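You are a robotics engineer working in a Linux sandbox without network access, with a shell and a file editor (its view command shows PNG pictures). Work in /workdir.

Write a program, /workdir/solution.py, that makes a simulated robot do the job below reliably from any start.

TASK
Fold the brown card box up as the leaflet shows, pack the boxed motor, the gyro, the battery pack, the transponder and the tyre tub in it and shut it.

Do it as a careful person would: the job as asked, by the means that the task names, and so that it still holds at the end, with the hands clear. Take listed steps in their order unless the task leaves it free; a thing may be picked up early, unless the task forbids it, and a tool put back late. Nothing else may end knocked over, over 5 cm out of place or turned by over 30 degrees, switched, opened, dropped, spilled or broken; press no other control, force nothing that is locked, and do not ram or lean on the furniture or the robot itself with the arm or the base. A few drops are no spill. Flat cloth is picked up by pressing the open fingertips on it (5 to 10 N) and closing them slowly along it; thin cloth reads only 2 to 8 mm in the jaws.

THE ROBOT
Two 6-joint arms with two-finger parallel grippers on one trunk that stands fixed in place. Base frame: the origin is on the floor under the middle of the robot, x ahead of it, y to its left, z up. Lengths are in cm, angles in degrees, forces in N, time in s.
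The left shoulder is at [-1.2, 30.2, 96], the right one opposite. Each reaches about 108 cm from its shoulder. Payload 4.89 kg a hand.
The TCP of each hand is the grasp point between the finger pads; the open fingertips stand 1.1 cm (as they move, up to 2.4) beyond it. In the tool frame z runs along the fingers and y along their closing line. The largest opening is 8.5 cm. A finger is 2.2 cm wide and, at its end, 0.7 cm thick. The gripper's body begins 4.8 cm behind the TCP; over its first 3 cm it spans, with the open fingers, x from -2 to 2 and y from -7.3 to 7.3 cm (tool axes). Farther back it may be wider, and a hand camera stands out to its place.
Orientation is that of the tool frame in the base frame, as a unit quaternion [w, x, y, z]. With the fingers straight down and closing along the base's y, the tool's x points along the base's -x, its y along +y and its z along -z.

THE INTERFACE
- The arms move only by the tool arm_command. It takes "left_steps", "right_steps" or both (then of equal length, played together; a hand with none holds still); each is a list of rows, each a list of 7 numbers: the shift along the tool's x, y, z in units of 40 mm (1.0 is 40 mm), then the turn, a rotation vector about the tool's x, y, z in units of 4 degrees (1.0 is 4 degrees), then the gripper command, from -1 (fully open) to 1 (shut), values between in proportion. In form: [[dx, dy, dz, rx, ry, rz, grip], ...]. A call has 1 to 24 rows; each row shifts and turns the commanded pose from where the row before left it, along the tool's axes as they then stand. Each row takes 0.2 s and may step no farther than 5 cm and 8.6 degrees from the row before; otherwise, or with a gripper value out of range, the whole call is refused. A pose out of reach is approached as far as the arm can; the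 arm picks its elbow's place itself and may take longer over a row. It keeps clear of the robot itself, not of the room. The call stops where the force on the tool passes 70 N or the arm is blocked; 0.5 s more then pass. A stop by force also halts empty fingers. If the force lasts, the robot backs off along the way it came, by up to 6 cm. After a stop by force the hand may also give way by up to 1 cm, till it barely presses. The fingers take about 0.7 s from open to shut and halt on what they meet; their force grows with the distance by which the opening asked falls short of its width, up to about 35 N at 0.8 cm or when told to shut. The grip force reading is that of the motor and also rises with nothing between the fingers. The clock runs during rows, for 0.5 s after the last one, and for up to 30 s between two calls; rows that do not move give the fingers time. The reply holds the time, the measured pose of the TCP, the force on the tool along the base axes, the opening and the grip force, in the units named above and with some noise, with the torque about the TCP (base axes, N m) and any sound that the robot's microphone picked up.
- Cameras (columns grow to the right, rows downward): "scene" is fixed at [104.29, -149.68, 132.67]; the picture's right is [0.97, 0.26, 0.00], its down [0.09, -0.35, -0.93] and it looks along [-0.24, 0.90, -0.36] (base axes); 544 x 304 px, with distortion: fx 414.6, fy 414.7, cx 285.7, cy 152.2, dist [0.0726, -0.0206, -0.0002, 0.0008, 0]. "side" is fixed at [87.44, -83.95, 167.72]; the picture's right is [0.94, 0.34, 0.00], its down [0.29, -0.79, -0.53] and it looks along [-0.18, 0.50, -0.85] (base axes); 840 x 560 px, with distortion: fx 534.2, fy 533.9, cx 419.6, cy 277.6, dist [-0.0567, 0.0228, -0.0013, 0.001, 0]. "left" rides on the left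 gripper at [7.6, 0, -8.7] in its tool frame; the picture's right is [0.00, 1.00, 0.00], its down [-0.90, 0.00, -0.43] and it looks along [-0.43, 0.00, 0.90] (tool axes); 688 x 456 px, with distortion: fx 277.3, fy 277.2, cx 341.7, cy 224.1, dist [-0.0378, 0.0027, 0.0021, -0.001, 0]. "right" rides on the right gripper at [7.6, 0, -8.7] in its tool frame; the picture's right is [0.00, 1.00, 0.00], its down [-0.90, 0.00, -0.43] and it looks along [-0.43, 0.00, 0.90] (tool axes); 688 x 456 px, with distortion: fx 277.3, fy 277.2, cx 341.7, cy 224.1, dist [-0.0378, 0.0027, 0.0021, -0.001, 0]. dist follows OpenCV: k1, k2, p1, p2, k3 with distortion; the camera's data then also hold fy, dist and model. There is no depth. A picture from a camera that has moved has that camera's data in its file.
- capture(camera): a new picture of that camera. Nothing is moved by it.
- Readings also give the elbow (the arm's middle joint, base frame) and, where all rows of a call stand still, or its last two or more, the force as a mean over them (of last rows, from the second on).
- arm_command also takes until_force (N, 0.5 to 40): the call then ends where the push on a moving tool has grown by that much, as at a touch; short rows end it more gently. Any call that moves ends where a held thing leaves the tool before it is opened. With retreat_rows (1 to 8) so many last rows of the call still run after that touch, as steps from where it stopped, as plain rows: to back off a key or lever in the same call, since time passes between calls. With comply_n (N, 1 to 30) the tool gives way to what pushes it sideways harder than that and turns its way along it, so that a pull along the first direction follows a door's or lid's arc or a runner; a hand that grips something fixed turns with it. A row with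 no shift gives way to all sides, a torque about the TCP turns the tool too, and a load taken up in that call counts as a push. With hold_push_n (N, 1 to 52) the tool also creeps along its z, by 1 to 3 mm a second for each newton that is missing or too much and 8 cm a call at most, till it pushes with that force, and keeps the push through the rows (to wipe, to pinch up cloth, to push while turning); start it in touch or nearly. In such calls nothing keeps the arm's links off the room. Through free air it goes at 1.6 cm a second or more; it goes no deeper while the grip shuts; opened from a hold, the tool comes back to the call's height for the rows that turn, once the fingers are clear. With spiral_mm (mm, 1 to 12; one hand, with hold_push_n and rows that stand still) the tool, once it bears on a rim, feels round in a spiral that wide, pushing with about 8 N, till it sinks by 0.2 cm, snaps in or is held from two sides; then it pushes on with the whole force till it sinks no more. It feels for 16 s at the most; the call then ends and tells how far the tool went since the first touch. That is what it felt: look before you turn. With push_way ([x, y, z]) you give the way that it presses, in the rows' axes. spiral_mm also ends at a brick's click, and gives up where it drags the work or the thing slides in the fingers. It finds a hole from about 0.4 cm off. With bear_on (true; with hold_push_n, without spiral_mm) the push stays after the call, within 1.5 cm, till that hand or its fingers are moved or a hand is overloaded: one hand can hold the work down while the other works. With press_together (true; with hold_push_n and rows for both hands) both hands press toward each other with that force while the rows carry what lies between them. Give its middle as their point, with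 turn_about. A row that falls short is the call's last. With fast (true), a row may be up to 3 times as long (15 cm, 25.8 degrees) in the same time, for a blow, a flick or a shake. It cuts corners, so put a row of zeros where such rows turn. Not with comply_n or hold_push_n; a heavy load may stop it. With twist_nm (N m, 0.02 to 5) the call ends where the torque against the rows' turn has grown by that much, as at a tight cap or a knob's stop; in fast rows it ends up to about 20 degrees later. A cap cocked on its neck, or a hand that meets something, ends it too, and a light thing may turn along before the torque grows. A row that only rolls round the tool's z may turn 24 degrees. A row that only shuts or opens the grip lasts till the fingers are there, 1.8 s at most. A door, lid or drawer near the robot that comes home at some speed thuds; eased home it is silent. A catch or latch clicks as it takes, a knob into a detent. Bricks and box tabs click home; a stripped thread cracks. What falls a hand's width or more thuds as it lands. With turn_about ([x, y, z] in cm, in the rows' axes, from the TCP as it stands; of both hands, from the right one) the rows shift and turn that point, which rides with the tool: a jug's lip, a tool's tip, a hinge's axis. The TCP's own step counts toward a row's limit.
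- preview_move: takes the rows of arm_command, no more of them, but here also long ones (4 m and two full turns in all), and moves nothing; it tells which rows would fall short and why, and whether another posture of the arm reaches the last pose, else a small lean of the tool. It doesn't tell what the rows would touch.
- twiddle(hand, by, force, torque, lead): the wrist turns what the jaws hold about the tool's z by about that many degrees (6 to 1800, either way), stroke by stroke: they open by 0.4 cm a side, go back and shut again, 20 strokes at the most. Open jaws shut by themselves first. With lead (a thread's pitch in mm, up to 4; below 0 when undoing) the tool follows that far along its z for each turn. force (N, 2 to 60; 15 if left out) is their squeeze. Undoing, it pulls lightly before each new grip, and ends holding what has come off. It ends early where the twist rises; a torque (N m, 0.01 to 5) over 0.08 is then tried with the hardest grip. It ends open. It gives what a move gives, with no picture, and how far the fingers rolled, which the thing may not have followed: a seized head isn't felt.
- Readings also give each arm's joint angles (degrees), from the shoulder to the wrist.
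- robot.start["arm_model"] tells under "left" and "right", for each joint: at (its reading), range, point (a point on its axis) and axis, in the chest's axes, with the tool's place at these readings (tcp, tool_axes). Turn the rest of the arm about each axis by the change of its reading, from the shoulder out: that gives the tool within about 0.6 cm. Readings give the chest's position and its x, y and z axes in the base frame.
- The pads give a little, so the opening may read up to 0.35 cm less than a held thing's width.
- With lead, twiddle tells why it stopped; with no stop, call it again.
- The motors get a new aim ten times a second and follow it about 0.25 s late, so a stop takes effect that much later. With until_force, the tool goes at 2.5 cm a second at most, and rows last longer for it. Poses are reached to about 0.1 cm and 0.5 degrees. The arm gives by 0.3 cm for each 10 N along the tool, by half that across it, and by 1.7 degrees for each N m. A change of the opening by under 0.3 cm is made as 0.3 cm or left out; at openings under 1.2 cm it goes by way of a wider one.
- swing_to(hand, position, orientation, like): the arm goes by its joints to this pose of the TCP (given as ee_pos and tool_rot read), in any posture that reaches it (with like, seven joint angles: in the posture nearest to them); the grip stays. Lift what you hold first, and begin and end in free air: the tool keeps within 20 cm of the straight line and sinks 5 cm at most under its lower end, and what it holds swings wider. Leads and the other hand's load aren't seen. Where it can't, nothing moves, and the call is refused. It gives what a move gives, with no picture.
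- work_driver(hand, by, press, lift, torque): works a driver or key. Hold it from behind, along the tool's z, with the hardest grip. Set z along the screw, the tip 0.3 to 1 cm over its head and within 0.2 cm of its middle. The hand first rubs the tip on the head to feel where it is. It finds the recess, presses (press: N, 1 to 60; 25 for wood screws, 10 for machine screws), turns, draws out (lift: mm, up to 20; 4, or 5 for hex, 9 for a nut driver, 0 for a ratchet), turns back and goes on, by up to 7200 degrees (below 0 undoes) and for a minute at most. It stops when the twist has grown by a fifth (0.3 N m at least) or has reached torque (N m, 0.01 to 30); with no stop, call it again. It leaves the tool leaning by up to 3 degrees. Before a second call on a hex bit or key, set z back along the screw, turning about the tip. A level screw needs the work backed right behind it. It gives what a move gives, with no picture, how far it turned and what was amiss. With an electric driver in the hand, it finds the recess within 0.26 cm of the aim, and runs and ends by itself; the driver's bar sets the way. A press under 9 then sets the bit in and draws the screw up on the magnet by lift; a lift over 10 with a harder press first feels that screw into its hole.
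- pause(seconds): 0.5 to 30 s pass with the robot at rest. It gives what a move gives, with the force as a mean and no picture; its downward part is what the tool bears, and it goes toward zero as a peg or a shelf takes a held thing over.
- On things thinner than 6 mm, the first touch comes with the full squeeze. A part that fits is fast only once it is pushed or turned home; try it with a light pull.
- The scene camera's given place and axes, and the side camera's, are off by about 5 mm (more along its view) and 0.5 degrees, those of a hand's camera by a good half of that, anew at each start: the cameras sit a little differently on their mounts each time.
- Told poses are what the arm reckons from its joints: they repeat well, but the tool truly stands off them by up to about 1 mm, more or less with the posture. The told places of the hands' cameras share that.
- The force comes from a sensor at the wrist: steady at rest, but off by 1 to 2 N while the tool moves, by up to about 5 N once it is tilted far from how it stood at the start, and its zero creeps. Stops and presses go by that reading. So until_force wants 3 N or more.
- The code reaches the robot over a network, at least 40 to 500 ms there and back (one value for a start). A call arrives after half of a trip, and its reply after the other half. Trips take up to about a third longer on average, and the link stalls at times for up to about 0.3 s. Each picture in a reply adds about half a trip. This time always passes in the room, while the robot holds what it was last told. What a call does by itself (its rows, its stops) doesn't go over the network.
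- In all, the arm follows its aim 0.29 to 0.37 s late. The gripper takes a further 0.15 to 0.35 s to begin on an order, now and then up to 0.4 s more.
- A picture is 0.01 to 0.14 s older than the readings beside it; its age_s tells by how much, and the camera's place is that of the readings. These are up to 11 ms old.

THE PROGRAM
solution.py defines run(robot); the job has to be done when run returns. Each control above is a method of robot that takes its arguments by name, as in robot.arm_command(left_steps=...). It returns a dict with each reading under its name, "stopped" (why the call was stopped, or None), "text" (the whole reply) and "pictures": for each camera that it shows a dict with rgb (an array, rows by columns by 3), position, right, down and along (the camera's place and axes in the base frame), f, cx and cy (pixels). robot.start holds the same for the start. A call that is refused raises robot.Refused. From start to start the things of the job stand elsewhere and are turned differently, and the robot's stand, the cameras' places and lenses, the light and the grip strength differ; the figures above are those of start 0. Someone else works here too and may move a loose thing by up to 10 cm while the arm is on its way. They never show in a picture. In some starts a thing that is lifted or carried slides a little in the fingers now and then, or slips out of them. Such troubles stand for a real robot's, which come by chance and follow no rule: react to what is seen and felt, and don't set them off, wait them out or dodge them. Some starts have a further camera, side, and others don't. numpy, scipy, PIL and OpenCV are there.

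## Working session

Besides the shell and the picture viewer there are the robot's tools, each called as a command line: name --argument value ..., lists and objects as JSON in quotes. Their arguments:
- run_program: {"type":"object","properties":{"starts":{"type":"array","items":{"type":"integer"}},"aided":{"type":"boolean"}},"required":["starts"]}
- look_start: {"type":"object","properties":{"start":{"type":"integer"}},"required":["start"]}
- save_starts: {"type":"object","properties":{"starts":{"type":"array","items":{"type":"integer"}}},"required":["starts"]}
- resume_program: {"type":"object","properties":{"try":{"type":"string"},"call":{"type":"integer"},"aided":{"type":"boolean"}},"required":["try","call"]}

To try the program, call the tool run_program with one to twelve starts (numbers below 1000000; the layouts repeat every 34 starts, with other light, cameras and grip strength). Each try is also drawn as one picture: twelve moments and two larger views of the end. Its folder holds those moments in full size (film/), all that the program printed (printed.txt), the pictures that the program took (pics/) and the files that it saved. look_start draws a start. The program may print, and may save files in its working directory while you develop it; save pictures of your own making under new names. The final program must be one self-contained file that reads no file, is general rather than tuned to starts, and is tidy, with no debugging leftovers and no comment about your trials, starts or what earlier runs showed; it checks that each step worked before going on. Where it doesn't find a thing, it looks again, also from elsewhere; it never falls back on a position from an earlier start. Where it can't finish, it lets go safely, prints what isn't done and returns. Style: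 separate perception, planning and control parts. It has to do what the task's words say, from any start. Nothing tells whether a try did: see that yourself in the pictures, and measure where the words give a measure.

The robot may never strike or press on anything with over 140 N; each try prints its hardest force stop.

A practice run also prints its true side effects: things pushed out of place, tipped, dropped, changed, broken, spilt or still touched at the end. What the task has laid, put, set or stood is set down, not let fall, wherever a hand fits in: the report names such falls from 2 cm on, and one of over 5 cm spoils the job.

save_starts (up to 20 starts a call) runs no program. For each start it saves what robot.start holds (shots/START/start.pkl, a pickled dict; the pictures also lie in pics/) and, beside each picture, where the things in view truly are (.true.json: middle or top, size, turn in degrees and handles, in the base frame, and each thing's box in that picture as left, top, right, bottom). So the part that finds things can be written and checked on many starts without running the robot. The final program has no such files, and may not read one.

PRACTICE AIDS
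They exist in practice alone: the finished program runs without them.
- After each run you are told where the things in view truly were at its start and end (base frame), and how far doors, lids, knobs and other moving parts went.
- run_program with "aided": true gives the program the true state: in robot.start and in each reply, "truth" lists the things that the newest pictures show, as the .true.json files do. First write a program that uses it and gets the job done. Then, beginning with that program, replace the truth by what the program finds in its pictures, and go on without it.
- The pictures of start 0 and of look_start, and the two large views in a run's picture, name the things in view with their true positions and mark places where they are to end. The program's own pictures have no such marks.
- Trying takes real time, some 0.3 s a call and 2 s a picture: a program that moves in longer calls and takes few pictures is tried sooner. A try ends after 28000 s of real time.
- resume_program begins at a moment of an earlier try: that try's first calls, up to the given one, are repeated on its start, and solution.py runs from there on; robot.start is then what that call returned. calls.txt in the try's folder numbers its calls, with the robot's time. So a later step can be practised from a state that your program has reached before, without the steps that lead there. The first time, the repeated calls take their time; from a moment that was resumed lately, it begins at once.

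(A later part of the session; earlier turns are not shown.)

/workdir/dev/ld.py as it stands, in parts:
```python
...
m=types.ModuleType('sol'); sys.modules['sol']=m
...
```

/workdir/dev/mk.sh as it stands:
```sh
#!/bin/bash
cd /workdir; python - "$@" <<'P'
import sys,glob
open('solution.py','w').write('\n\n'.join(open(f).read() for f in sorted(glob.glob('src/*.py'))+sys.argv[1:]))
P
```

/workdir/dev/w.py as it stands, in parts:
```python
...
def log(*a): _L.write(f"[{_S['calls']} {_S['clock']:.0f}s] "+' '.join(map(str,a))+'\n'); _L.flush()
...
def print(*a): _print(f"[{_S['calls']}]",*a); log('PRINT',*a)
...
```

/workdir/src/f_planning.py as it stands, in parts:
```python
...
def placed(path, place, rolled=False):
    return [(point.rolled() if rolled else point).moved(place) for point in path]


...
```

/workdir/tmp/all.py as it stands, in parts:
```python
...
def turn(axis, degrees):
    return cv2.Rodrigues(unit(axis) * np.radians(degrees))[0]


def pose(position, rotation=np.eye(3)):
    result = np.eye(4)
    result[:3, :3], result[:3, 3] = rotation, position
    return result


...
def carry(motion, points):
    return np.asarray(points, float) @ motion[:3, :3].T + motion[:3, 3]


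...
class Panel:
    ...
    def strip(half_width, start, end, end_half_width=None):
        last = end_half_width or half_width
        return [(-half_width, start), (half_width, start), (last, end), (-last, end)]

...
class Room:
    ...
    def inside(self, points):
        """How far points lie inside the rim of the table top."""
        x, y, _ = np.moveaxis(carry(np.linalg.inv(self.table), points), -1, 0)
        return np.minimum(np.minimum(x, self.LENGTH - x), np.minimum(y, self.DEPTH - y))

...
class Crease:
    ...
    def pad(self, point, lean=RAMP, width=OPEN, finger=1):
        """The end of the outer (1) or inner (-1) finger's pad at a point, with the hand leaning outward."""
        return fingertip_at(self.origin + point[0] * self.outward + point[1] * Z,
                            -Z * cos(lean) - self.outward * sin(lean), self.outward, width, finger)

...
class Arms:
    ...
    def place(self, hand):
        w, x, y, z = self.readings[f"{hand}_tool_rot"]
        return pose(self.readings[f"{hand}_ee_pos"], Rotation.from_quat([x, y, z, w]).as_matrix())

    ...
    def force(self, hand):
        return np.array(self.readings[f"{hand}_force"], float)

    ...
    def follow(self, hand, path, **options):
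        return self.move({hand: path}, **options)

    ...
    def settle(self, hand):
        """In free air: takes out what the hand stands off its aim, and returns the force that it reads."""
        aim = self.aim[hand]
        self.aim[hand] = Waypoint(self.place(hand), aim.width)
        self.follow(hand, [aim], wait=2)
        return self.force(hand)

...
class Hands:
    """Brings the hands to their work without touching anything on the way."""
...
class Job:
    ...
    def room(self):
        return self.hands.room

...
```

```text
truly, parts that move: brown card box left back ear turns from 90 (shut) to 0 (open) degrees: 0 at the start, -40.1 to 162.5 on the way, 89.5 at the end; brown card box left lid wing turns from 90 (shut) to 0 (open) degrees: 0 at the start, 0 to 167.4 on the way, 95.9 at the end; brown card box left side turns from 90 (shut) to 0 (open) degrees: 0 at the start, 0 to 147.4 on the way, 89.6 at the end; brown card box lid flap turns from 90 (shut) to 0 (open) degrees: 0 at the start, 0 to 94 on the way, 84.1 at the end; brown card box back wall turns from 90 (shut) to 0 (open) degrees: -0 at the start, -0.1 to 90.6 on the way, 87.7 at the end; brown card box lid turns from 90 (shut) to 0 (open) degrees: 0 at the start, -0.6 to 94.3 on the way, 94.3 at the end; brown card box right lid wing turns from 90 (shut) to 0 (open) degrees: 0 at the start, 0 to 167.8 on the way, 95.8 at the end; brown card box left front ear turns from 90 (shut) to 0 (open) degrees: -0 at the start, -40.1 to 163.7 on the way, 89.6 at the end
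[106] Mishap: the edge slipped off the finger.
[116] Mishap: the card has not stayed as it should on trying to fold the right side up.
[316] Mishap: the finger does not meet the card's edge.
[326] Mishap: the card has not stayed as it should on trying to fold the left wing up.
[461] Mishap: the gyro is not in sight.
[580] The box is folded, packed and shut.

start 7: the program ran to its end; ended at 1710 s after 642 calls; force stops 0; side effects: none; picture: runs/068_start7/film.png
truly, at the start (base frame, cm): brown card box middle [80.2, -30.5, 74.1], turned 41.0 degrees; boxed motor middle [99.4, -62.3, 75.2], turned 46.0 degrees; brown card box inside top [80.1, -30.4, 74.3], turned 41.0 degrees; gyro middle [93.5, -50.1, 75.0], turned 32.0 degrees; battery pack middle [107.3, -33.4, 75.2], turned -89.0 degrees; transponder middle [61.8, 4.0, 75.0], turned 10.0 degrees; tyre tub middle [52.2, -7.6, 75.1], turned 80.0 degrees; brown card box lid flap middle [61.5, -9.1, 74.1], turned to 0.0 degrees (shut 90.0, open 0.0); brown card box lid middle [67.4, -15.9, 74.1], turned to 0.0 degrees (shut 90.0, open 0.0); brown card box right lid wing middle [75.6, -8.3, 74.1], turned to 0.0 degrees (shut 90.0, open 0.0); brown card box left side middle [71.0, -38.6, 74.1], turned to 0.0 degrees (shut 90.0, open 0.0); brown card box left front ear middle [77.6, -46.1, 74.1], turned to -0.0 degrees (shut 90.0, open 0.0); brown card box left lid wing middle [58.8, -23.0, 74.1], turned to 0.0 degrees (shut 90.0, open 0.0); card box leaflet middle [89.8, -9.1, 88.5], turned -45.0 degrees; brown card box left back ear middle [64.5, -31.1, 74.1], turned to 0.0 degrees (shut 90.0, open 0.0); brown card box back wall middle [73.6, -23.0, 74.1], turned to -0.0 degrees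 (shut 90.0, open 0.0)
truly, at the end (base frame, cm): brown card box middle [67.7, -28.3, 74.1], turned 41.0 degrees; boxed motor middle [68.9, -31.0, 75.5], turned 131.0 degrees; brown card box inside top [67.6, -28.2, 74.3], turned 41.0 degrees; gyro middle [68.6, -22.5, 75.3], turned -48.0 degrees; battery pack middle [64.7, -26.4, 75.5], turned -49.0 degrees; transponder middle [72.4, -27.2, 75.3], turned -48.0 degrees; tyre tub middle [62.8, -31.7, 75.4], turned 80.0 degrees; brown card box lid middle [67.3, -27.8, 79.0], turned to 94.0 degrees (shut 90.0, open 0.0); brown card box wall top middle [72.4, -33.6, 79.3], turned to 88.9 degrees (shut 90.0, open 0.0); brown card box right lid wing middle [74.2, -22.0, 77.1], turned to 95.5 degrees (shut 90.0, open 0.0); brown card box right side middle [75.0, -21.9, 76.7], turned to 89.6 degrees (shut 90.0, open 0.0); brown card box right front ear middle [77.5, -29.2, 76.7], turned to 89.6 degrees (shut 90.0, open 0.0); brown card box lid flap middle [71.9, -33.1, 76.6], turned to 84.7 degrees (shut 90.0, open 0.0); brown card box inner wall middle [72.2, -33.4, 76.8], turned to 91.2 degrees (shut 90.0, open 0.0); brown card box right back ear middle [68.2, -18.5, 76.7], turned to 90.1 degrees (shut 90.0, open 0.0); brown card box front wall middle [72.6, -33.9, 76.7], turned to 89.5 degrees (shut 90.0, open 0.0)
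truly, parts that move: brown card box lid flap turns from 90 (shut) to 0 (open) degrees: 0 at the start, 0 to 94.7 on the way, 84.7 at the end; brown card box lid turns from 90 (shut) to 0 (open) degrees: 0 at the start, -0.7 to 94 on the way, 94 at the end; brown card box right lid wing turns from 90 (shut) to 0 (open) degrees: 0 at the start, 0 to 166.2 on the way, 95.5 at the end; brown card box left side turns from 90 (shut) to 0 (open) degrees: 0 at the start, 0 to 148 on the way, 89.6 at the end; brown card box left front ear turns from 90 (shut) to 0 (open) degrees: -0 at the start, -42.7 to 165.9 on the way, 89.6 at the end; brown card box left lid wing turns from 90 (shut) to 0 (open) degrees: 0 at the start, 0 to 167.4 on the way, 95.9 at the end; brown card box left back ear turns from 90 (shut) to 0 (open) degrees: 0 at the start, -42.7 to 164.2 on the way, 89.5 at the end; brown card box back wall turns from 90 (shut) to 0 (open) degrees: -0 at the start, -0.2 to 90.6 on the way, 88 at the end
[120] Mishap: the edge slipped off the finger.
[132] Mishap: the card has not stayed as it should on trying to fold the right side up.
[339] Mishap: the finger does not meet the card's edge.
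[350] Mishap: the card has not stayed as it should on trying to fold the left wing up.
[376] Mishap: the edge slipped off the finger.
[387] Mishap: the card has not stayed as it should on trying to fold the left wing up.
[504] Mishap: the gyro is not in sight.
[587] Mishap: the tyre tub is not in sight.
[642] The box is folded, packed and shut.

start 11: the program ran to its end; ended at 1864 s after 627 calls; force stops 0; side effects: none; picture: runs/068_start11/film.png
truly, at the start (base frame, cm): brown card box middle [72.3, 32.9, 74.1], turned 104.0 degrees; boxed motor middle [102.1, 21.6, 75.2], turned 38.0 degrees; brown card box inside top [72.2, 32.9, 74.3], turned 104.0 degrees; gyro middle [102.4, 51.8, 75.0], turned 118.0 degrees; battery pack middle [100.2, 41.8, 75.2], turned -46.0 degrees; transponder middle [34.1, 39.9, 75.0], turned -54.0 degrees; tyre tub middle [34.9, 23.9, 75.1], turned 136.0 degrees; brown card box left lid wing middle [55.8, 17.4, 74.1], turned to 0.0 degrees (shut 90.0, open 0.0); brown card box left back ear middle [65.6, 18.7, 74.1], turned to 0.0 degrees (shut 90.0, open 0.0); brown card box right lid wing middle [50.5, 39.0, 74.1], turned to 0.0 degrees (shut 90.0, open 0.0); brown card box left side middle [75.3, 21.1, 74.1], turned to 0.0 degrees (shut 90.0, open 0.0); brown card box lid middle [53.5, 28.2, 74.1], turned to 0.0 degrees (shut 90.0, open 0.0); brown card box right back ear middle [59.7, 42.4, 74.1], turned to 0.0 degrees (shut 90.0, open 0.0); card box leaflet middle [70.0, 57.0, 88.5], turned 0.0 degrees; brown card box lid flap middle [44.7, 26.1, 74.1], turned to 0.0 degrees (shut 90.0, open 0.0); brown card box back wall middle [62.6, 30.5, 74.1], turned to -0.0 degrees (shut 90.0, open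 0.0)
truly, at the end (base frame, cm): brown card box middle [67.4, 30.2, 74.1], turned 124.0 degrees; boxed motor middle [67.4, 35.0, 75.5], turned 34.0 degrees; brown card box inside top [67.2, 30.1, 74.3], turned 124.0 degrees; gyro middle [71.0, 29.4, 75.3], turned -146.0 degrees; battery pack middle [64.7, 27.5, 75.5], turned 37.0 degrees; transponder middle [62.2, 31.7, 75.3], turned -146.0 degrees; tyre tub middle [26.5, 46.0, 75.1], turned 137.0 degrees; brown card box left back ear middle [65.5, 20.7, 76.8], turned to 93.2 degrees (shut 90.0, open 0.0); brown card box left side middle [72.8, 22.1, 76.7], turned to 88.9 degrees (shut 90.0, open 0.0); brown card box back wall middle [59.1, 24.6, 74.1], turned to 0.0 degrees (shut 90.0, open 0.0); brown card box right back ear middle [57.7, 32.0, 76.8], turned to 90.8 degrees (shut 90.0, open 0.0); brown card box wall top middle [73.3, 34.2, 79.3], turned to 84.5 degrees (shut 90.0, open 0.0); brown card box left lid wing middle [56.0, 11.7, 76.1], turned to 95.6 degrees (shut 90.0, open 0.0); brown card box left front ear middle [77.0, 28.5, 76.8], turned to 89.6 degrees (shut 90.0, open 0.0); brown card box inner wall middle [73.0, 33.9, 76.8], turned to 94.7 degrees (shut 90.0, open 0.0); brown card box front wall middle [73.6, 34.3, 76.7], turned to 89.5 degrees (shut 90.0, open 0.0)
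truly, parts that move: brown card box left lid wing turns from 90 (shut) to 0 (open) degrees: 0 at the start, -0.2 to 165.7 on the way, 95.6 at the end; brown card box left back ear turns from 90 (shut) to 0 (open) degrees: 0 at the start, -44.9 to 163.5 on the way, 93.2 at the end; brown card box right lid wing turns from 90 (shut) to 0 (open) degrees: 0 at the start, 0 to 166.2 on the way, 96 at the end; brown card box left side turns from 90 (shut) to 0 (open) degrees: 0 at the start, 0 to 148.9 on the way, 88.9 at the end; brown card box lid turns from 90 (shut) to 0 (open) degrees: 0 at the start, -0.1 to 0.2 on the way, -0 at the end; brown card box right back ear turns from 90 (shut) to 0 (open) degrees: 0 at the start, -42.9 to 161.7 on the way, 90.8 at the end; brown card box lid flap turns from 90 (shut) to 0 (open) degrees: 0 at the start, 0 to 94.3 on the way, 55.7 at the end; brown card box back wall turns from 90 (shut) to 0 (open) degrees: -0 at the start, -0.2 to 0.6 on the way, 0 at the end
[14] Mishap: the fingers did not close on the tyre tub.
[17] Mishap: a pose was out of reach.
[97] Mishap: the finger does not meet the card's edge.
[106] Mishap: the card has not stayed as it should on trying to fold the left side up.
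[363] Mishap: the finger does not meet the card's edge.
[374] Mishap: the card has not stayed as it should on trying to fold the left wing up.
[519] Mishap: the boxed motor is not in sight.
[596] Mishap: the gyro is not in sight.
[603] Mishap: no hand can take the tyre tub.
[609] Mishap: no hand can take the tyre tub.
[615] Mishap: no hand can take the tyre tub.
[621] Mishap: no hand can take the tyre tub.
[627] Mishap: no hand can take the tyre tub.
[627] Stopped: no success in 6 tries. Not done: pack the tyre tub; raise the lid; shut the box.

start 20: the program ran to its end; ended at 1718 s after 637 calls; force stops 0; side effects: none; picture: runs/068_start20/film.png
truly, at the start (base frame, cm): brown card box middle [74.8, -27.6, 74.1], turned -135.0 degrees; boxed motor middle [111.5, -31.9, 75.2], turned 161.0 degrees; brown card box inside top [74.9, -27.7, 74.3], turned -135.0 degrees; gyro middle [103.0, -57.4, 75.0], turned -35.0 degrees; battery pack middle [111.4, -44.3, 75.2], turned 177.0 degrees; transponder middle [44.2, -3.4, 75.0], turned 112.0 degrees; tyre tub middle [55.9, -12.4, 75.1], turned -160.0 degrees; brown card box left front ear middle [76.2, -11.9, 74.1], turned to -0.0 degrees (shut 90.0, open 0.0); brown card box inner wall middle [63.6, -16.6, 74.1], turned to -0.0 degrees (shut 90.0, open 0.0); card box leaflet middle [89.7, -11.2, 88.5], turned -40.0 degrees; brown card box right side middle [66.2, -36.3, 74.1], turned to 0.0 degrees (shut 90.0, open 0.0); brown card box wall top middle [65.6, -18.6, 74.1], turned to -0.0 degrees (shut 90.0, open 0.0); brown card box right back ear middle [73.3, -43.2, 74.1], turned to 0.0 degrees (shut 90.0, open 0.0); brown card box front wall middle [67.7, -20.6, 74.1], turned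 to -0.0 degrees (shut 90.0, open 0.0); brown card box right front ear middle [59.1, -29.3, 74.1], turned to -0.0 degrees (shut 90.0, open 0.0); brown card box right lid wing middle [81.0, -49.4, 74.1], turned to 0.0 degrees (shut 90.0, open 0.0)
truly, at the end (base frame, cm): brown card box middle [53.9, -18.7, 74.1], turned -135.0 degrees; boxed motor middle [56.9, -20.3, 75.5], turned 134.0 degrees; brown card box inside top [54.0, -18.9, 74.3], turned -135.0 degrees; gyro middle [49.5, -20.4, 75.3], turned -45.0 degrees; battery pack middle [52.9, -16.1, 75.5], turned -45.0 degrees; transponder middle [53.4, -24.2, 75.3], turned 135.0 degrees; tyre tub middle [58.1, -15.0, 75.4], turned -151.0 degrees; brown card box lid middle [54.4, -19.2, 79.1], turned to 93.6 degrees (shut 90.0, open 0.0); brown card box left lid wing middle [60.6, -12.7, 77.2], turned to 95.1 degrees (shut 90.0, open 0.0); brown card box wall top middle [48.9, -13.7, 79.3], turned to 86.8 degrees (shut 90.0, open 0.0); brown card box left side middle [60.7, -11.9, 76.7], turned to 89.8 degrees (shut 90.0, open 0.0); brown card box left back ear middle [63.7, -19.0, 76.7], turned to 89.5 degrees (shut 90.0, open 0.0); brown card box back wall middle [59.2, -24.1, 76.7], turned to 87.6 degrees (shut 90.0, open 0.0); brown card box left front ear middle [53.6, -9.0, 76.7], turned to 89.6 degrees (shut 90.0, open 0.0); brown card box lid flap middle [49.4, -14.3, 76.8], turned to 85.6 degrees (shut 90.0, open 0.0); brown card box inner wall middle [49.1, -14.0, 76.8], turned to 92.9 degrees (shut 90.0, open 0.0)
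truly, parts that move: brown card box left front ear turns from 90 (shut) to 0 (open) degrees: -0 at the start, -39.8 to 165.9 on the way, 89.6 at the end; brown card box inner wall turns from 90 (shut) to 0 (open) degrees: -0 at the start, -0.8 to 109.7 on the way, 92.9 at the end; brown card box right side turns from 90 (shut) to 0 (open) degrees: 0 at the start, 0 to 146.9 on the way, 90.1 at the end; brown card box wall top turns from 90 (shut) to 0 (open) degrees: -0 at the start, -0 to 144.9 on the way, 86.8 at the end; brown card box right back ear turns from 90 (shut) to 0 (open) degrees: 0 at the start, -39.3 to 165.5 on the way, 89.5 at the end; brown card box front wall turns from 90 (shut) to 0 (open) degrees: -0 at the start, -0 to 90.5 on the way, 89.5 at the end; brown card box right front ear turns from 90 (shut) to 0 (open) degrees: -0 at the start, -39.3 to 163 on the way, 89.6 at the end; brown card box right lid wing turns from 90 (shut) to 0 (open) degrees: 0 at the start, 0 to 166.9 on the way, 95.7 at the end
[25] Mishap: the fingers did not close on the tyre tub.
[315] Mishap: the edge slipped off the finger.
[324] Mishap: the card has not stayed as it should on trying to fold the left wing up.
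[411] Mishap: the edge slipped off the finger.
[420] Mishap: the card has not stayed as it should on trying to fold the flap up.
[468] Mishap: a pose was out of reach.
[525] Mishap: the part slipped out of the fingers.
[580] Mishap: the tyre tub is not in sight.
[637] The box is folded, packed and shut.

start 26: the program ran to its end; ended at 2016 s after 778 calls; force stops 0; side effects: none; picture: runs/068_start26/film.png
truly, at the start (base frame, cm): brown card box middle [73.4, 38.1, 74.1], turned 99.0 degrees; boxed motor middle [103.8, 25.7, 75.2], turned -127.0 degrees; brown card box inside top [73.2, 38.1, 74.3], turned 99.0 degrees; gyro middle [101.4, 54.7, 75.0], turned 35.0 degrees; battery pack middle [98.6, 62.8, 75.2], turned -40.0 degrees; transponder middle [32.6, 55.5, 75.0], turned 93.0 degrees; tyre tub middle [35.3, 36.9, 75.1], turned 73.0 degrees; brown card box right lid wing middle [52.1, 45.9, 74.1], turned to 0.0 degrees (shut 90.0, open 0.0); brown card box left lid wing middle [55.7, 24.0, 74.1], turned to 0.0 degrees (shut 90.0, open 0.0); brown card box lid flap middle [45.4, 33.5, 74.1], turned to 0.0 degrees (shut 90.0, open 0.0); brown card box left back ear middle [65.6, 24.5, 74.1], turned to 0.0 degrees (shut 90.0, open 0.0); brown card box lid middle [54.2, 35.0, 74.1], turned to 0.0 degrees (shut 90.0, open 0.0); brown card box right back ear middle [61.7, 48.6, 74.1], turned to 0.0 degrees (shut 90.0, open 0.0); card box leaflet middle [70.0, 62.0, 88.5], turned 0.0 degrees; brown card box back wall middle [63.6, 36.5, 74.1], turned to -0.0 degrees (shut 90.0, open 0.0); brown card box left side middle [75.4, 26.1, 74.1], turned to 0.0 degrees (shut 90.0, open 0.0)
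truly, at the end (base frame, cm): brown card box middle [60.1, 35.3, 74.1], turned 116.0 degrees; boxed motor middle [57.6, 32.8, 75.5], turned -154.0 degrees; brown card box inside top [59.9, 35.2, 74.3], turned 116.0 degrees; gyro middle [63.0, 35.4, 75.3], turned 25.0 degrees; battery pack middle [60.5, 39.9, 75.6], turned 26.0 degrees; transponder middle [55.1, 37.4, 75.3], turned 26.0 degrees; tyre tub middle [61.0, 29.0, 75.4], turned 79.0 degrees; brown card box lid middle [59.5, 35.0, 79.0], turned to 94.2 degrees (shut 90.0, open 0.0); brown card box wall top middle [66.5, 38.3, 79.2], turned to 94.9 degrees (shut 90.0, open 0.0); brown card box right lid wing middle [55.8, 43.2, 77.1], turned to 95.6 degrees (shut 90.0, open 0.0); brown card box right side middle [55.9, 44.0, 76.7], turned to 89.8 degrees (shut 90.0, open 0.0); brown card box right back ear middle [50.7, 38.3, 76.7], turned to 89.5 degrees (shut 90.0, open 0.0); brown card box right front ear middle [63.5, 44.4, 76.7], turned to 89.6 degrees (shut 90.0, open 0.0); brown card box lid flap middle [65.7, 38.0, 76.7], turned to 85.5 degrees (shut 90.0, open 0.0); brown card box inner wall middle [66.1, 38.2, 76.7], turned to 84.3 degrees (shut 90.0, open 0.0); brown card box back wall middle [53.3, 32.0, 76.7], turned to 87.7 degrees (shut 90.0, open 0.0)
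truly, parts that move: brown card box right lid wing turns from 90 (shut) to 0 (open) degrees: 0 at the start, 0 to 166.5 on the way, 95.6 at the end; brown card box left lid wing turns from 90 (shut) to 0 (open) degrees: 0 at the start, 0 to 164.6 on the way, 94.5 at the end; brown card box lid flap turns from 90 (shut) to 0 (open) degrees: 0 at the start, 0 to 95.6 on the way, 85.5 at the end; brown card box left back ear turns from 90 (shut) to 0 (open) degrees: 0 at the start, -36.9 to 165.5 on the way, 89.5 at the end; brown card box lid turns from 90 (shut) to 0 (open) degrees: 0 at the start, -0.4 to 94.2 on the way, 94.2 at the end; brown card box right back ear turns from 90 (shut) to 0 (open) degrees: 0 at the start, -40.4 to 166.6 on the way, 89.5 at the end; brown card box back wall turns from 90 (shut) to 0 (open) degrees: -0 at the start, -0.2 to 90.6 on the way, 87.7 at the end; brown card box left side turns from 90 (shut) to 0 (open) degrees: 0 at the start, 0 to 146.8 on the way, 90.1 at the end
[386] Mishap: the transponder is not in sight.
[419] Mishap: the part cannot be set down in its place.
[442] Mishap: the gyro is not in sight.
[452] Mishap: the gyro is not in sight.
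[606] Mishap: the battery pack is not in sight.
[646] Mishap: the battery pack is not in sight.
[693] Mishap: the battery pack is not in sight.
[718] Mishap: a pose was out of reach.
[778] The box is folded, packed and shut.

start 10: the program ran to its end; ended at 1571 s after 569 calls; force stops 0; side effects: none; picture: runs/068_start10/film.png
truly, at the start (base frame, cm): brown card box middle [75.3, -29.3, 74.1], turned 49.0 degrees; boxed motor middle [97.3, -43.6, 75.2], turned 50.0 degrees; brown card box inside top [75.1, -29.2, 74.3], turned 49.0 degrees; gyro middle [106.4, -42.3, 75.0], turned -1.0 degrees; battery pack middle [91.7, -52.4, 75.2], turned 55.0 degrees; transponder middle [45.5, -9.7, 75.0], turned -46.0 degrees; tyre tub middle [54.4, 7.3, 75.1], turned 108.0 degrees; brown card box left back ear middle [59.8, -32.0, 74.1], turned to 0.0 degrees (shut 90.0, open 0.0); brown card box lid flap middle [53.8, -10.6, 74.1], turned to 0.0 degrees (shut 90.0, open 0.0); brown card box left side middle [67.3, -38.5, 74.1], turned to 0.0 degrees (shut 90.0, open 0.0); brown card box left lid wing middle [53.1, -24.7, 74.1], turned to 0.0 degrees (shut 90.0, open 0.0); brown card box right lid wing middle [67.7, -7.9, 74.1], turned to 0.0 degrees (shut 90.0, open 0.0); brown card box lid middle [60.6, -16.5, 74.1], turned to 0.0 degrees (shut 90.0, open 0.0); brown card box left front ear middle [74.8, -45.1, 74.1], turned to -0.0 degrees (shut 90.0, open 0.0); brown card box right back ear middle [75.8, -13.6, 74.1], turned to 0.0 degrees (shut 90.0, open 0.0); brown card box back wall middle [67.7, -22.7, 74.1], turned to -0.0 degrees (shut 90.0, open 0.0)
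truly, at the end (base frame, cm): brown card box middle [68.6, -28.3, 74.1], turned 48.0 degrees; boxed motor middle [69.1, -23.1, 75.5], turned 138.0 degrees; brown card box inside top [68.5, -28.2, 74.3], turned 48.0 degrees; gyro middle [73.6, -27.1, 75.3], turned -42.0 degrees; battery pack middle [65.8, -26.8, 75.5], turned 138.0 degrees; transponder middle [70.2, -30.7, 75.3], turned -41.0 degrees; tyre tub middle [65.0, -32.0, 75.4], turned 119.0 degrees; brown card box lid middle [68.1, -27.9, 78.9], turned to 94.5 degrees (shut 90.0, open 0.0); brown card box wall top middle [73.9, -33.0, 79.3], turned to 89.8 degrees (shut 90.0, open 0.0); brown card box right lid wing middle [74.3, -21.3, 77.0], turned to 96.3 degrees (shut 90.0, open 0.0); brown card box right side middle [75.1, -21.1, 76.7], turned to 89.7 degrees (shut 90.0, open 0.0); brown card box right back ear middle [67.9, -18.5, 76.7], turned to 90.0 degrees (shut 90.0, open 0.0); brown card box right front ear middle [78.4, -28.0, 76.7], turned to 89.6 degrees (shut 90.0, open 0.0); brown card box back wall middle [63.0, -23.3, 76.7], turned to 88.0 degrees (shut 90.0, open 0.0); brown card box inner wall middle [73.7, -32.8, 76.7], turned to 90.3 degrees (shut 90.0, open 0.0); brown card box lid flap middle [73.4, -32.5, 76.5], turned to 84.3 degrees (shut 90.0, open 0.0)
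truly, parts that move: brown card box left back ear turns from 90 (shut) to 0 (open) degrees: 0 at the start, -41.1 to 162.4 on the way, 89.5 at the end; brown card box lid flap turns from 90 (shut) to 0 (open) degrees: 0 at the start, 0 to 94.8 on the way, 84.3 at the end; brown card box left side turns from 90 (shut) to 0 (open) degrees: 0 at the start, -0.1 to 147.6 on the way, 89.6 at the end; brown card box left lid wing turns from 90 (shut) to 0 (open) degrees: 0 at the start, 0 to 166.5 on the way, 95.9 at the end; brown card box right lid wing turns from 90 (shut) to 0 (open) degrees: 0 at the start, 0 to 167.4 on the way, 96.3 at the end; brown card box lid turns from 90 (shut) to 0 (open) degrees: 0 at the start, -0.7 to 94.5 on the way, 94.5 at the end; brown card box left front ear turns from 90 (shut) to 0 (open) degrees: -0 at the start, -41.1 to 163.5 on the way, 89.6 at the end; brown card box right back ear turns from 90 (shut) to 0 (open) degrees: 0 at the start, -34.7 to 167 on the way, 90 at the end
[65] Mishap: the finger does not meet the card's edge.
[74] Mishap: the card has not stayed as it should on trying to fold the left side up.
[103] Mishap: the finger does not meet the card's edge.
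[112] Mishap: the card has not stayed as it should on trying to fold the left side up.
[474] Mishap: the gyro is not in sight.
[501] Mishap: the transponder is not in sight.
[569] The box is folded, packed and shut.

start 12: the program ran to its end; ended at 1734 s after 632 calls; force stops 0; side effects: none; picture: runs/068_start12/film.png
truly, at the start (base frame, cm): brown card box middle [78.4, -31.0, 74.1], turned 37.0 degrees; boxed motor middle [101.9, -46.9, 75.2], turned 93.0 degrees; brown card box inside top [78.3, -30.8, 74.3], turned 37.0 degrees; gyro middle [89.8, -53.5, 75.0], turned -132.0 degrees; battery pack middle [103.0, -36.4, 75.2], turned -38.0 degrees; transponder middle [64.5, 7.9, 75.0], turned 28.0 degrees; tyre tub middle [47.0, -9.0, 75.1], turned 129.0 degrees; brown card box left front ear middle [74.6, -46.3, 74.1], turned to -0.0 degrees (shut 90.0, open 0.0); brown card box left side middle [68.6, -38.3, 74.1], turned to 0.0 degrees (shut 90.0, open 0.0); brown card box lid flap middle [61.3, -8.2, 74.1], turned to 0.0 degrees (shut 90.0, open 0.0); brown card box left back ear middle [62.7, -30.4, 74.1], turned to 0.0 degrees (shut 90.0, open 0.0); brown card box lid middle [66.7, -15.4, 74.1], turned to 0.0 degrees (shut 90.0, open 0.0); brown card box right lid wing middle [75.4, -8.5, 74.1], turned to 0.0 degrees (shut 90.0, open 0.0); brown card box front wall middle [84.4, -39.0, 74.1], turned to -0.0 degrees (shut 90.0, open 0.0); brown card box wall top middle [86.1, -41.3, 74.1], turned to -0.0 degrees (shut 90.0, open 0.0); brown card box left lid wing middle [57.6, -21.9, 74.1], turned to 0.0 degrees (shut 90.0, open 0.0)
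truly, at the end (base frame, cm): brown card box middle [68.1, -27.1, 74.1], turned 41.0 degrees; boxed motor middle [62.9, -25.3, 75.5], turned 42.0 degrees; brown card box inside top [68.0, -27.0, 74.3], turned 41.0 degrees; gyro middle [69.1, -21.8, 75.3], turned -49.0 degrees; battery pack middle [68.9, -29.3, 75.5], turned -49.0 degrees; transponder middle [73.0, -26.1, 75.3], turned -48.0 degrees; tyre tub middle [63.6, -30.8, 75.4], turned 129.0 degrees; brown card box lid middle [67.6, -26.6, 79.0], turned to 94.6 degrees (shut 90.0, open 0.0); brown card box wall top middle [72.8, -32.4, 79.3], turned to 90.2 degrees (shut 90.0, open 0.0); brown card box right lid wing middle [74.5, -20.8, 77.0], turned to 95.5 degrees (shut 90.0, open 0.0); brown card box right side middle [75.3, -20.7, 76.7], turned to 89.7 degrees (shut 90.0, open 0.0); brown card box right front ear middle [77.8, -28.0, 76.7], turned to 89.6 degrees (shut 90.0, open 0.0); brown card box inner wall middle [72.5, -32.2, 76.7], turned to 90.2 degrees (shut 90.0, open 0.0); brown card box lid flap middle [72.2, -31.9, 76.6], turned to 83.7 degrees (shut 90.0, open 0.0); brown card box right back ear middle [68.5, -17.3, 76.7], turned to 89.7 degrees (shut 90.0, open 0.0); brown card box front wall middle [73.0, -32.7, 76.7], turned to 89.5 degrees (shut 90.0, open 0.0)
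truly, parts that move: brown card box left front ear turns from 90 (shut) to 0 (open) degrees: -0 at the start, -43.8 to 164.9 on the way, 89.6 at the end; brown card box left side turns from 90 (shut) to 0 (open) degrees: 0 at the start, -0.1 to 148.4 on the way, 89.6 at the end; brown card box lid flap turns from 90 (shut) to 0 (open) degrees: 0 at the start, 0 to 95.3 on the way, 83.7 at the end; brown card box left back ear turns from 90 (shut) to 0 (open) degrees: 0 at the start, -43.8 to 162.7 on the way, 89.5 at the end; brown card box lid turns from 90 (shut) to 0 (open) degrees: 0 at the start, -0.7 to 94.6 on the way, 94.6 at the end; brown card box right lid wing turns from 90 (shut) to 0 (open) degrees: 0 at the start, 0 to 166.1 on the way, 95.5 at the end; brown card box front wall turns from 90 (shut) to 0 (open) degrees: -0 at the start, -0.1 to 90.5 on the way, 89.5 at the end; brown card box wall top turns from 90 (shut) to 0 (open) degrees: -0 at the start, -0 to 145.9 on the way, 90.2 at the end
[71] Mishap: the finger does not meet the card's edge.
[82] Mishap: the card has not stayed as it should on trying to fold the left side up.
[109] Mishap: the finger does not meet the card's edge.
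[120] Mishap: the card has not stayed as it should on trying to fold the left side up.
[358] Mishap: the finger does not meet the card's edge.
[369] Mishap: the card has not stayed as it should on trying to fold the left wing up.
[397] Mishap: the finger does not meet the card's edge.
[408] Mishap: the card has not stayed as it should on trying to fold the left wing up.
[531] Mishap: the transponder is not in sight.
[632] The box is folded, packed and shut.

start 13: the program ran to its end; ended at 1384 s after 498 calls; force stops 0; side effects: none; picture: runs/068_start13/film.png
truly, at the start (base frame, cm): brown card box middle [76.0, -33.3, 74.1], turned 54.0 degrees; boxed motor middle [97.2, -45.2, 75.2], turned -145.0 degrees; brown card box inside top [75.8, -33.2, 74.3], turned 54.0 degrees; gyro middle [112.3, -44.5, 75.0], turned -150.0 degrees; battery pack middle [87.1, -55.5, 75.2], turned 71.0 degrees; transponder middle [50.0, -8.1, 75.0], turned -97.0 degrees; tyre tub middle [62.4, 9.8, 75.1], turned 113.0 degrees; brown card box left side middle [68.8, -43.2, 74.1], turned to 0.0 degrees (shut 90.0, open 0.0); brown card box left back ear middle [60.8, -37.4, 74.1], turned to 0.0 degrees (shut 90.0, open 0.0); brown card box left front ear middle [76.9, -49.0, 74.1], turned to -0.0 degrees (shut 90.0, open 0.0); brown card box left lid wing middle [53.5, -30.7, 74.1], turned to 0.0 degrees (shut 90.0, open 0.0); brown card box right lid wing middle [66.5, -12.7, 74.1], turned to 0.0 degrees (shut 90.0, open 0.0); brown card box back wall middle [67.9, -27.4, 74.1], turned to -0.0 degrees (shut 90.0, open 0.0); brown card box lid flap middle [52.9, -16.6, 74.1], turned to 0.0 degrees (shut 90.0, open 0.0); brown card box front wall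 middle [84.1, -39.1, 74.1], turned to -0.0 degrees (shut 90.0, open 0.0); brown card box lid middle [60.2, -21.9, 74.1], turned to 0.0 degrees (shut 90.0, open 0.0)
truly, at the end (base frame, cm): brown card box middle [67.0, -25.6, 74.1], turned 50.0 degrees; boxed motor middle [67.0, -20.6, 75.5], turned 140.0 degrees; brown card box inside top [66.9, -25.5, 74.3], turned 50.0 degrees; gyro middle [68.4, -28.0, 75.3], turned 139.0 degrees; battery pack middle [71.8, -24.5, 75.5], turned 140.0 degrees; transponder middle [63.7, -24.1, 75.3], turned -41.0 degrees; tyre tub middle [63.4, -29.6, 75.4], turned 101.0 degrees; brown card box lid middle [66.5, -25.2, 79.0], turned to 94.5 degrees (shut 90.0, open 0.0); brown card box right lid wing middle [72.5, -18.5, 77.0], turned to 96.3 degrees (shut 90.0, open 0.0); brown card box right back ear middle [66.0, -15.9, 76.7], turned to 89.5 degrees (shut 90.0, open 0.0); brown card box wall top middle [72.4, -30.2, 79.3], turned to 89.9 degrees (shut 90.0, open 0.0); brown card box back wall middle [61.3, -20.8, 76.7], turned to 87.7 degrees (shut 90.0, open 0.0); brown card box right side middle [73.3, -18.3, 76.7], turned to 89.8 degrees (shut 90.0, open 0.0); brown card box right front ear middle [76.8, -25.1, 76.7], turned to 89.6 degrees (shut 90.0, open 0.0); brown card box lid flap middle [71.8, -29.7, 76.6], turned to 84.3 degrees (shut 90.0, open 0.0); brown card box inner wall middle [72.2, -30.0, 76.7], turned to 90.2 degrees (shut 90.0, open 0.0)
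truly, parts that move: brown card box left side turns from 90 (shut) to 0 (open) degrees: 0 at the start, 0 to 147 on the way, 89.6 at the end; brown card box left back ear turns from 90 (shut) to 0 (open) degrees: 0 at the start, -38.5 to 164.9 on the way, 89.6 at the end; brown card box left front ear turns from 90 (shut) to 0 (open) degrees: -0 at the start, -38.6 to 165.6 on the way, 89.6 at the end; brown card box left lid wing turns from 90 (shut) to 0 (open) degrees: 0 at the start, 0 to 165.9 on the way, 95.7 at the end; brown card box right lid wing turns from 90 (shut) to 0 (open) degrees: 0 at the start, 0 to 168 on the way, 96.3 at the end; brown card box back wall turns from 90 (shut) to 0 (open) degrees: -0 at the start, -0.2 to 90.6 on the way, 87.7 at the end; brown card box lid flap turns from 90 (shut) to 0 (open) degrees: 0 at the start, 0 to 94 on the way, 84.3 at the end; brown card box front wall turns from 90 (shut) to 0 (open) degrees: -0 at the start, -0.1 to 90.5 on the way, 89.5 at the end
[380] Mishap: the battery pack is not in sight.
[429] Mishap: the gyro is not in sight.
[498] The box is folded, packed and shut.
```

```bash
cd /workdir; for s in 0 3 6 7 11 20 26 10 12 13; do echo "== $s"; grep -h "feel_level\|lift_edge\|take_up ====" runs/068_start$s/log.txt | python -c "
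import sys,re
o=[]
for l in sys.stdin:
    if 'take_up' in l: o.append('| '+''.join(w[:2] for w in l.split('========')[1].split()[1:] if w not in('the','up','in')))
    elif 'feel_level' in l: o.append('L'+l.split()[4])
    elif 'TROUBLE' in l: o.append('MISS' if 'meet' in l else 'SLIP')
    else: o.append('f'+re.search(r'\[([^\]]*)\] cpu',l).group(1).strip().replace('  ',' ').replace(' ',','))
print(' '.join(x for x in o if 'ea' not in x[-3:]))
"; done
```

```text
== 0
| lesi f0.23,0. | risi L0.10 f-0.13,-0. | tooffrwa L0.09 f0.,0.1 L0.36 f0.,,-0.45 | lewi L0.03 f-0.07,0. | riwi L0.01 f-0.26,-0. | fl L0.08 f0.,,0.12 | li | bo | bo
== 3
| lesi f0.23,0. | risi L-0.11 f-0.02,0. | tooffrwa L-0.13 f0.,0.2 L0.12 f0.,,-0.11 | lewi f0.07,0. | riwi L0.03 f-0.1,0. | fl L0.06 f0.,,0.09 | li | bo
== 6
| lesi L-0.02 f0.07,0. | risi L-0.02 SLIP | risi | tooffrwa L-0.02 f-0.,-0.1 L0.21 f0.,-0.1 | lewi L-0.03 MISS | lewi L-0.02 f0.06,-0. | riwi L0.01 f-0.25,0. | fl L0.05 f-0.,,-0.05 | li | bo
== 7
| lesi f-0.06,0. | risi L-0.01 SLIP | risi | tooffrwa L-0.01 f0.,,-0.01 L0.22 f0.,-0. | lewi L0.00 MISS | lewi L-0.00 SLIP | lewi L-0.00 f0.06,-0. | riwi L0.05 f-0.34,0. | fl L0.01 f0.,,-0.23 | li | bo
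== 11
| lesi L-0.01 MISS | lesi L-0.06 f0.29,-0. | risi L-0.03 f0.08,0. | tooffrwa L-0.05 f-0.,,0.04 L0.22 f-0.,,-0.16 | lewi MISS | lewi f0.17,0. | riwi L-0.03 f0.02,0. | fl L-0.02 f0.,,-0.12
== 20
| lesi L-0.01 f0.21,0. | risi f-0.1,-0. | tooffrwa L-0.01 f0.,,0.34 L-0.01 f-0.,,0.37 | lewi L-0.03 SLIP | lewi L-0.03 f0.26,0. | riwi f-0.04,0. | fl L0.00 SLIP | fl L-0.04 f0.,0.2 | li | bo
== 26
| lesi L0.01 f0.27,0. | risi L0.03 f0.22,0. | tooffrwa L0.01 f-0.,,0.1 L0.25 f0.,,0.07 | lewi f0.33,0. | riwi L-0.04 f0.03,0. | fl L-0.01 f-0.,,-0.06 | li | li | bo
== 10
| lesi L-0.01 MISS | lesi L0.05 MISS | lesi L0.04 f-0.13,0. | risi L0.06 f-0.16,0. | tooffrwa L-0.01 f0.,,0.11 L0.25 f0.,,-0.03 | lewi L-0.02 f-0.01,0. | riwi L0.03 f-0.29,-0. | fl L0.09 f0.,,0.05 | li | bo
== 12
| lesi L0.05 MISS | lesi L0.05 MISS | lesi L0.02 f0.03,0. | risi L0.02 f-0.02,0. | tooffrwa L0.05 f0.,,-0.05 L0.24 f0.,,-0.12 | lewi L-0.02 MISS | lewi L-0.03 MISS | lewi L0.01 f0.01,-0. | riwi L-0.00 f-0.35,0. | fl L0.01 f-0.,,0.05 | li | bo
== 13
| lesi f0.15,0. | risi L0.09 f0.07,0. | tooffrwa L0.05 f-0.,,0.08 L0.26 f0.,,-0.05 | lewi f0.17,0. | riwi L0.05 f0.12,0. | fl L0.02 f0.,,0.06 | li | bo
```

```bash
cd /workdir; sed -n '/^\[5[0-9] /,/^\[15[0-9] /p' runs/068_start10/log.txt | grep -v find_part | cut -c1-200 | head -60; sed -n 55,66p runs/068_start10/calls.txt | cut -c1-250; ls runs/068_start10
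```

```text
[51 144s] check_place -> right boxerr [-0.03  0.1 ] -0.2 cpu0
[53 148s] take_up -> right rolled False hold [5.65 4.62 2.95] lean 32 cpu0
[57 154s] feel_level -> -0.01 cpu0
[65 168s] press -> right False want 9.0 got 2.6 cpu0
[65 168s] lift_edge TROUBLE the finger does not meet the card's edge
[65 168s] PRINT Mishap: the finger does not meet the card's edge.
[71 185s] fold_state -> {'left': 0, 'left front ear': 0, 'left back ear': 0} n1 truth {} cpu0
[71 185s] fold_state -> {'left': 2, 'left front ear': 0, 'left back ear': 0} n1 truth {} cpu0
[74 194s] fold_state -> {'left': 2, 'left front ear': 0, 'left back ear': 0} n2 truth {} cpu0
[74 194s] fold_state -> {'left': 2, 'left front ear': 0, 'left back ear': 0} n2 truth {} cpu0
[74 194s] check_fold TROUBLE the card has not stayed as it should on trying to fold the left side up
[74 194s] PRINT Mishap: the card has not stayed as it should on trying to fold the left side up.
[80 213s] survey -> boxerr [-0.23  0.11] -0.1 at (50.6,14.5,93) boxed motor err [-0.29  0.06] -5; gyro err [ 0.03 -0.03] -5; battery pack err [-0.48  0.13] 0; tyre tub err [-0.06 -0.06] 70; transponde
[80 213s] take_up ======== fold the left side up
[82 220s] check_place -> left boxerr [-0.23  0.11] -0.1 cpu0
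[87 230s] press -> left True want 30.0 got 27.9 cpu0
[89 236s] check_place -> right boxerr [-0.23  0.11] -0.1 cpu0
[91 240s] take_up -> right rolled False hold [5.65 4.62 2.95] lean 32 cpu0
[95 246s] feel_level -> 0.05 cpu0
[103 260s] press -> right False want 9.0 got 1.7 cpu0
[103 260s] lift_edge TROUBLE the finger does not meet the card's edge
[103 260s] PRINT Mishap: the finger does not meet the card's edge.
[109 276s] fold_state -> {'left': 8, 'left front ear': 0, 'left back ear': 0} n1 truth {} cpu0
[109 276s] fold_state -> {'left': 6, 'left front ear': 0, 'left back ear': 0} n1 truth {} cpu0
[112 286s] fold_state -> {'left': 8, 'left front ear': 0, 'left back ear': 0} n2 truth {} cpu0
[112 286s] fold_state -> {'left': 4, 'left front ear': 0, 'left back ear': 0} n2 truth {} cpu0
[112 286s] check_fold TROUBLE the card has not stayed as it should on trying to fold the left side up
[112 286s] PRINT Mishap: the card has not stayed as it should on trying to fold the left side up.
[118 306s] survey -> boxerr [-0.21  0.16] -0.0 at (50.6,14.5,93) boxed motor err [-0.29  0.06] -5; battery pack err [-0.48  0.13] 0; tyre tub err [-0.06 -0.06] 70; transponder err [-0.03  0.19] 1; gyr
[118 306s] take_up ======== fold the left side up
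[119 314s] check_place -> left boxerr [-0.21  0.16] -0.0 cpu0
[124 324s] press -> left True want 30.0 got 29.0 cpu0
[125 329s] check_place -> right boxerr [-0.21  0.16] -0.0 cpu0
[127 333s] take_up -> right rolled False hold [5.65 4.62 2.95] lean 32 cpu0
[131 339s] feel_level -> 0.04 cpu0
[135 347s] press -> right True want 9.0 got 10.2 cpu0
[137 353s] lift_edge -> felt [-0.13  0.  ] cpu0
[146 385s] fold_state -> {'left': 82, 'left front ear': -29, 'left back ear': -29} n1 truth {'left side': 84, 'left back ear': -31, 'left front ear': -31} cpu0
[146 385s] fold_state -> {'left': 82, 'left front ear': -29, 'left back ear': -29} n1 truth {'left side': 84, 'left back ear': -31, 'left front ear': -31} cpu0
[146 385s] check_fold -> boxerr [-0.17  0.08] -0.1 cpu1
[146 385s] take_up ======== fold the right side up
[149 396s] check_place -> left boxerr [-0.17  0.08] -0.1 cpu0
[154 406s] press -> left True want 30.0 got 28.6 cpu0
55 150.7 s arm_command
56 152.2 s arm_command
57 154.2 s arm_command
58 155.8 s arm_command
59 157.6 s arm_command
60 160.1 s arm_command
61 161.9 s arm_command
62 163.5 s arm_command
63 165.2 s arm_command
64 166.8 s arm_command
65 168.4 s arm_command
66 171.5 s arm_command
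calls.txt
film
film.png
log.txt
pics
printed.txt
solution.py
truth.jsonl
```

```bash
cd /workdir; cat dev/rs.sh dev/res.py; cat dev/sh.py; grep -n "not in sight" -B6 runs/068_start13/log.txt | cut -c1-200
```

```text
#!/bin/bash
cd /workdir/dev; python res.py "$@" && ./mk.sh dev/w.py dev/_res.py $EXTRA
"""dev/res.py run call nsteps_done [dx dy dyaw] [stop_after_n] -> dev/_res.py"""
from tl import *
import re
run,call,done=sys.argv[1],int(sys.argv[2]),int(sys.argv[3]); err=eval(sys.argv[4]) if len(sys.argv)>4 else (0,0,0); stop=int(sys.argv[5]) if len(sys.argv)>5 else 99
st=int(run.split('start')[1]); room=trueroom(st); state={}
chain=[run]
while os.path.exists(f'/workdir/runs/{chain[0]}/parent'): chain.insert(0,open(f'/workdir/runs/{chain[0]}/parent').read().split()[0])
mo={}
for k,r in enumerate(chain):
    off=int(open(f'/workdir/runs/{r}/parent').read().split()[1]) if k else 0
    lim=int(open(f'/workdir/runs/{chain[k+1]}/parent').read().split()[1]) if k+1<len(chain) else call
    for l in open(f'/workdir/runs/{r}/truth.jsonl'):
        n,T=json.loads(l)
        if n<=lim:
            for t in T: state[t['name']]=t
    for c,t,q in re.findall(r"'(left|right)': \(array\(\[(.*?)\]\), array\(\[(.*?)\]\)",open(f'/workdir/runs/{r}/log.txt').read()): mo[c]=mount(eval(t),eval(q)).tolist()
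C=callpics(chain[0]); c=int(re.findall(r'\[(\d+) \d+s\] calibrate',open(f'/workdir/runs/{chain[0]}/log.txt').read())[-1]); warm={k:float(v) for k,v in usual_warmths([pic(C[n]) for n in C if n<=c][-4:],room).items()}
P=lambda n:pose([*state[n]['centre'][:2],74],turn(Z,state[n]['yaw']))
box=moved_on_table(P('brown card box'),-np.array(err,float))
parts={p.name:P(p.name).tolist() for p in PARTS}
open('/workdir/dev/_res.py','w').write(f'''
_S['calls']={call}
find_room=lambda p:Room(np.array({room.table.tolist()}),np.array({room.leaflet.tolist()}))
_ji2=Job.__init__
def _ji3(s,robot):
    robot.start.setdefault('pictures',{{}}); _ji2(s,robot); s.mounts={{c:np.array(M) for c,M in {mo}.items()}}
    folds={{}}
    for step in s.steps[:{done}]: folds.update(step.result)
    s.box=Box(np.array({box.tolist()}),folds); s.steps=s.steps[{done}:]; s.warmths={warm}
    for p in PARTS:
        M=np.array({parts}[p.name]); R=np.linalg.inv(s.box.place)@M
        if abs(R[0,3])<9 and abs(R[1,3])<7: s.box.load[p]=shifted(R,CARD*Z)
        else: s.loose[p]=M
Job.__init__=_ji3
Job.settle_in=lambda s:None
_fold=Job.fold
def _fold2(s):
    if len(FOLDING)+2-len(s.steps)>={stop}: raise SystemExit
    _fold(s)
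Job.fold=_fold2
_run2=run
def run(robot):
    open('parent','w').write('{run} {call}')
    try: _run2(robot)
    except SystemExit: pass
''')
"""dev/sh.py run cam first last [cols] -> sheet of pictures by call"""
from ld import *
run=sys.argv[1]; C=callpics(run); a,b=int(sys.argv[3]),int(sys.argv[4])
fs=[(n,f) for n,f in C.items() if a<=n<=b and (sys.argv[2]=='all' or sys.argv[2] in f)]
cols=int(sys.argv[5]) if len(sys.argv)>5 else 4
sheet([cv2.imread(f) for n,f in fs],cols,min(1,2.3/cols),[n for n,f in fs])
153-[368 1024s] grip -> right 0.0 got 2.61 cpu0
154-[372 1038s] STOP stopped in row 9 (right hand): the force on the tool changed by as much as was asked; the commanded pose now lies on the row's line, as far along as t {'right': array([ 0., -1.,  
155-[373 1040s] grip -> right 3.6 got 3.59 cpu0
156-[375 1042s] check_place -> right boxerr [0.19 0.24] 0.5 cpu0
157-[376 1042s] find_part -> right battery pack none cpu0
158-[380 1055s] find_part -> right battery pack none cpu0
159:[380 1055s] carry_out TROUBLE the battery pack is not in sight
160:[380 1055s] PRINT Mishap: the battery pack is not in sight.
--
191-[420 1166s] grip -> right 0.0 got 3.16 cpu0
192-[423 1177s] STOP stopped in row 8 (right hand): the force on the tool changed by as much as was asked; the commanded pose now lies on the row's line, as far along as t {'right': array([ 0., -0.,  
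193-[424 1179s] grip -> right 4.2 got 4.17 cpu0
194-[426 1182s] check_place -> right boxerr [-0.06  0.15] 0.3 cpu0
195-[427 1182s] find_part -> right gyro none cpu0
196-[429 1188s] find_part -> right gyro none cpu0
197:[429 1188s] carry_out TROUBLE the gyro is not in sight
198:[429 1188s] PRINT Mishap: the gyro is not in sight.
```

```bash
cd /workdir; grep -n "settle_in" runs/068_start10/log.txt; cat > dev/e13.py <<'EOF'
def _le(s,hand,crease,place,rolled,press):
    def go(points,**o): s.arms.follow(hand,placed(points,place,rolled),**o)
    out=place[:3,:3]@crease.outward; L=crease.length
    def rd(): 
        f=s.arms.force(hand)-unl; d=(s.arms.place(hand)-placed([crease.pad((L,0))],place,rolled)[0].place)[:3,3]
        return f"(x{d@out:.2f} z{d[2]:.2f} F{f@out:.1f} {f[2]:.1f})"
    b=_S['truth']['brown card box']; tp=pose([*b['centre'][:2],74],turn(Z,b['yaw']))
    log('inside true',s.room.inside(carry(tp,crease.origin+L*crease.outward)),'believed',s.room.inside(carry(place,crease.origin+L*crease.outward)))
    go([crease.pad((L+.7,.8))],step=1.0,wait=2); unl=s.arms.settle(hand)
    go([crease.pad((L-2,.8))],step=1.0); o=[]
    for h in (.4,.3,.2,.1,0,-.1): go([crease.pad((L-2,h))],step=.3,wait=3); o.append(f"h{h}"+rd())
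    log('card',*o)
    go([crease.pad((L-2,.8)),crease.pad((L+.7,.8))],step=1.0)
    for h in (.1,.04,-.02,-.08,-.16):
        go([crease.pad((L+.6,h))],step=.3,wait=2); o=[rd()]
        for x in (.2,0,-.15,-.3,-.45,-.6):
            go([crease.pad((L+x,h))],step=.15,wait=3); o.append(rd())
        log('h',h,*o)
        go([crease.pad((L+.6,h))],step=.3)
    raise SystemExit
Hands.lift_edge=_le
EOF
EXTRA=dev/e13.py dev/rs.sh 068_start10 42 0 "(0,0,0)"; sed -n 36,46p runs/068_start10/calls.txt; cd dev; python sh.py 068_start13 all 375 381 4; cp ../tmp/m.png ../tmp/m1.png;  python sh.py 068_start13 all 426 430 4; python -c "
import cv2,numpy as np
a=cv2.imread('../tmp/m1.png');b=cv2.imread('../tmp/m.png');cv2.imwrite('../tmp/m.png',np.vstack([a,b]))"
```

```text
27:[40 115s] settle_in -> boxerr [-0.03  0.1 ] -0.2 cpu19
36 106.4 s arm_command
37 109.6 s arm_command
38 109.9 s capture
39 115.4 s arm_command
40 115.7 s capture
41 119.9 s arm_command
42 125.0 s arm_command
43 125.2 s capture
44 127.5 s arm_command
45 128.9 s arm_command
46 131.1 s arm_command
```

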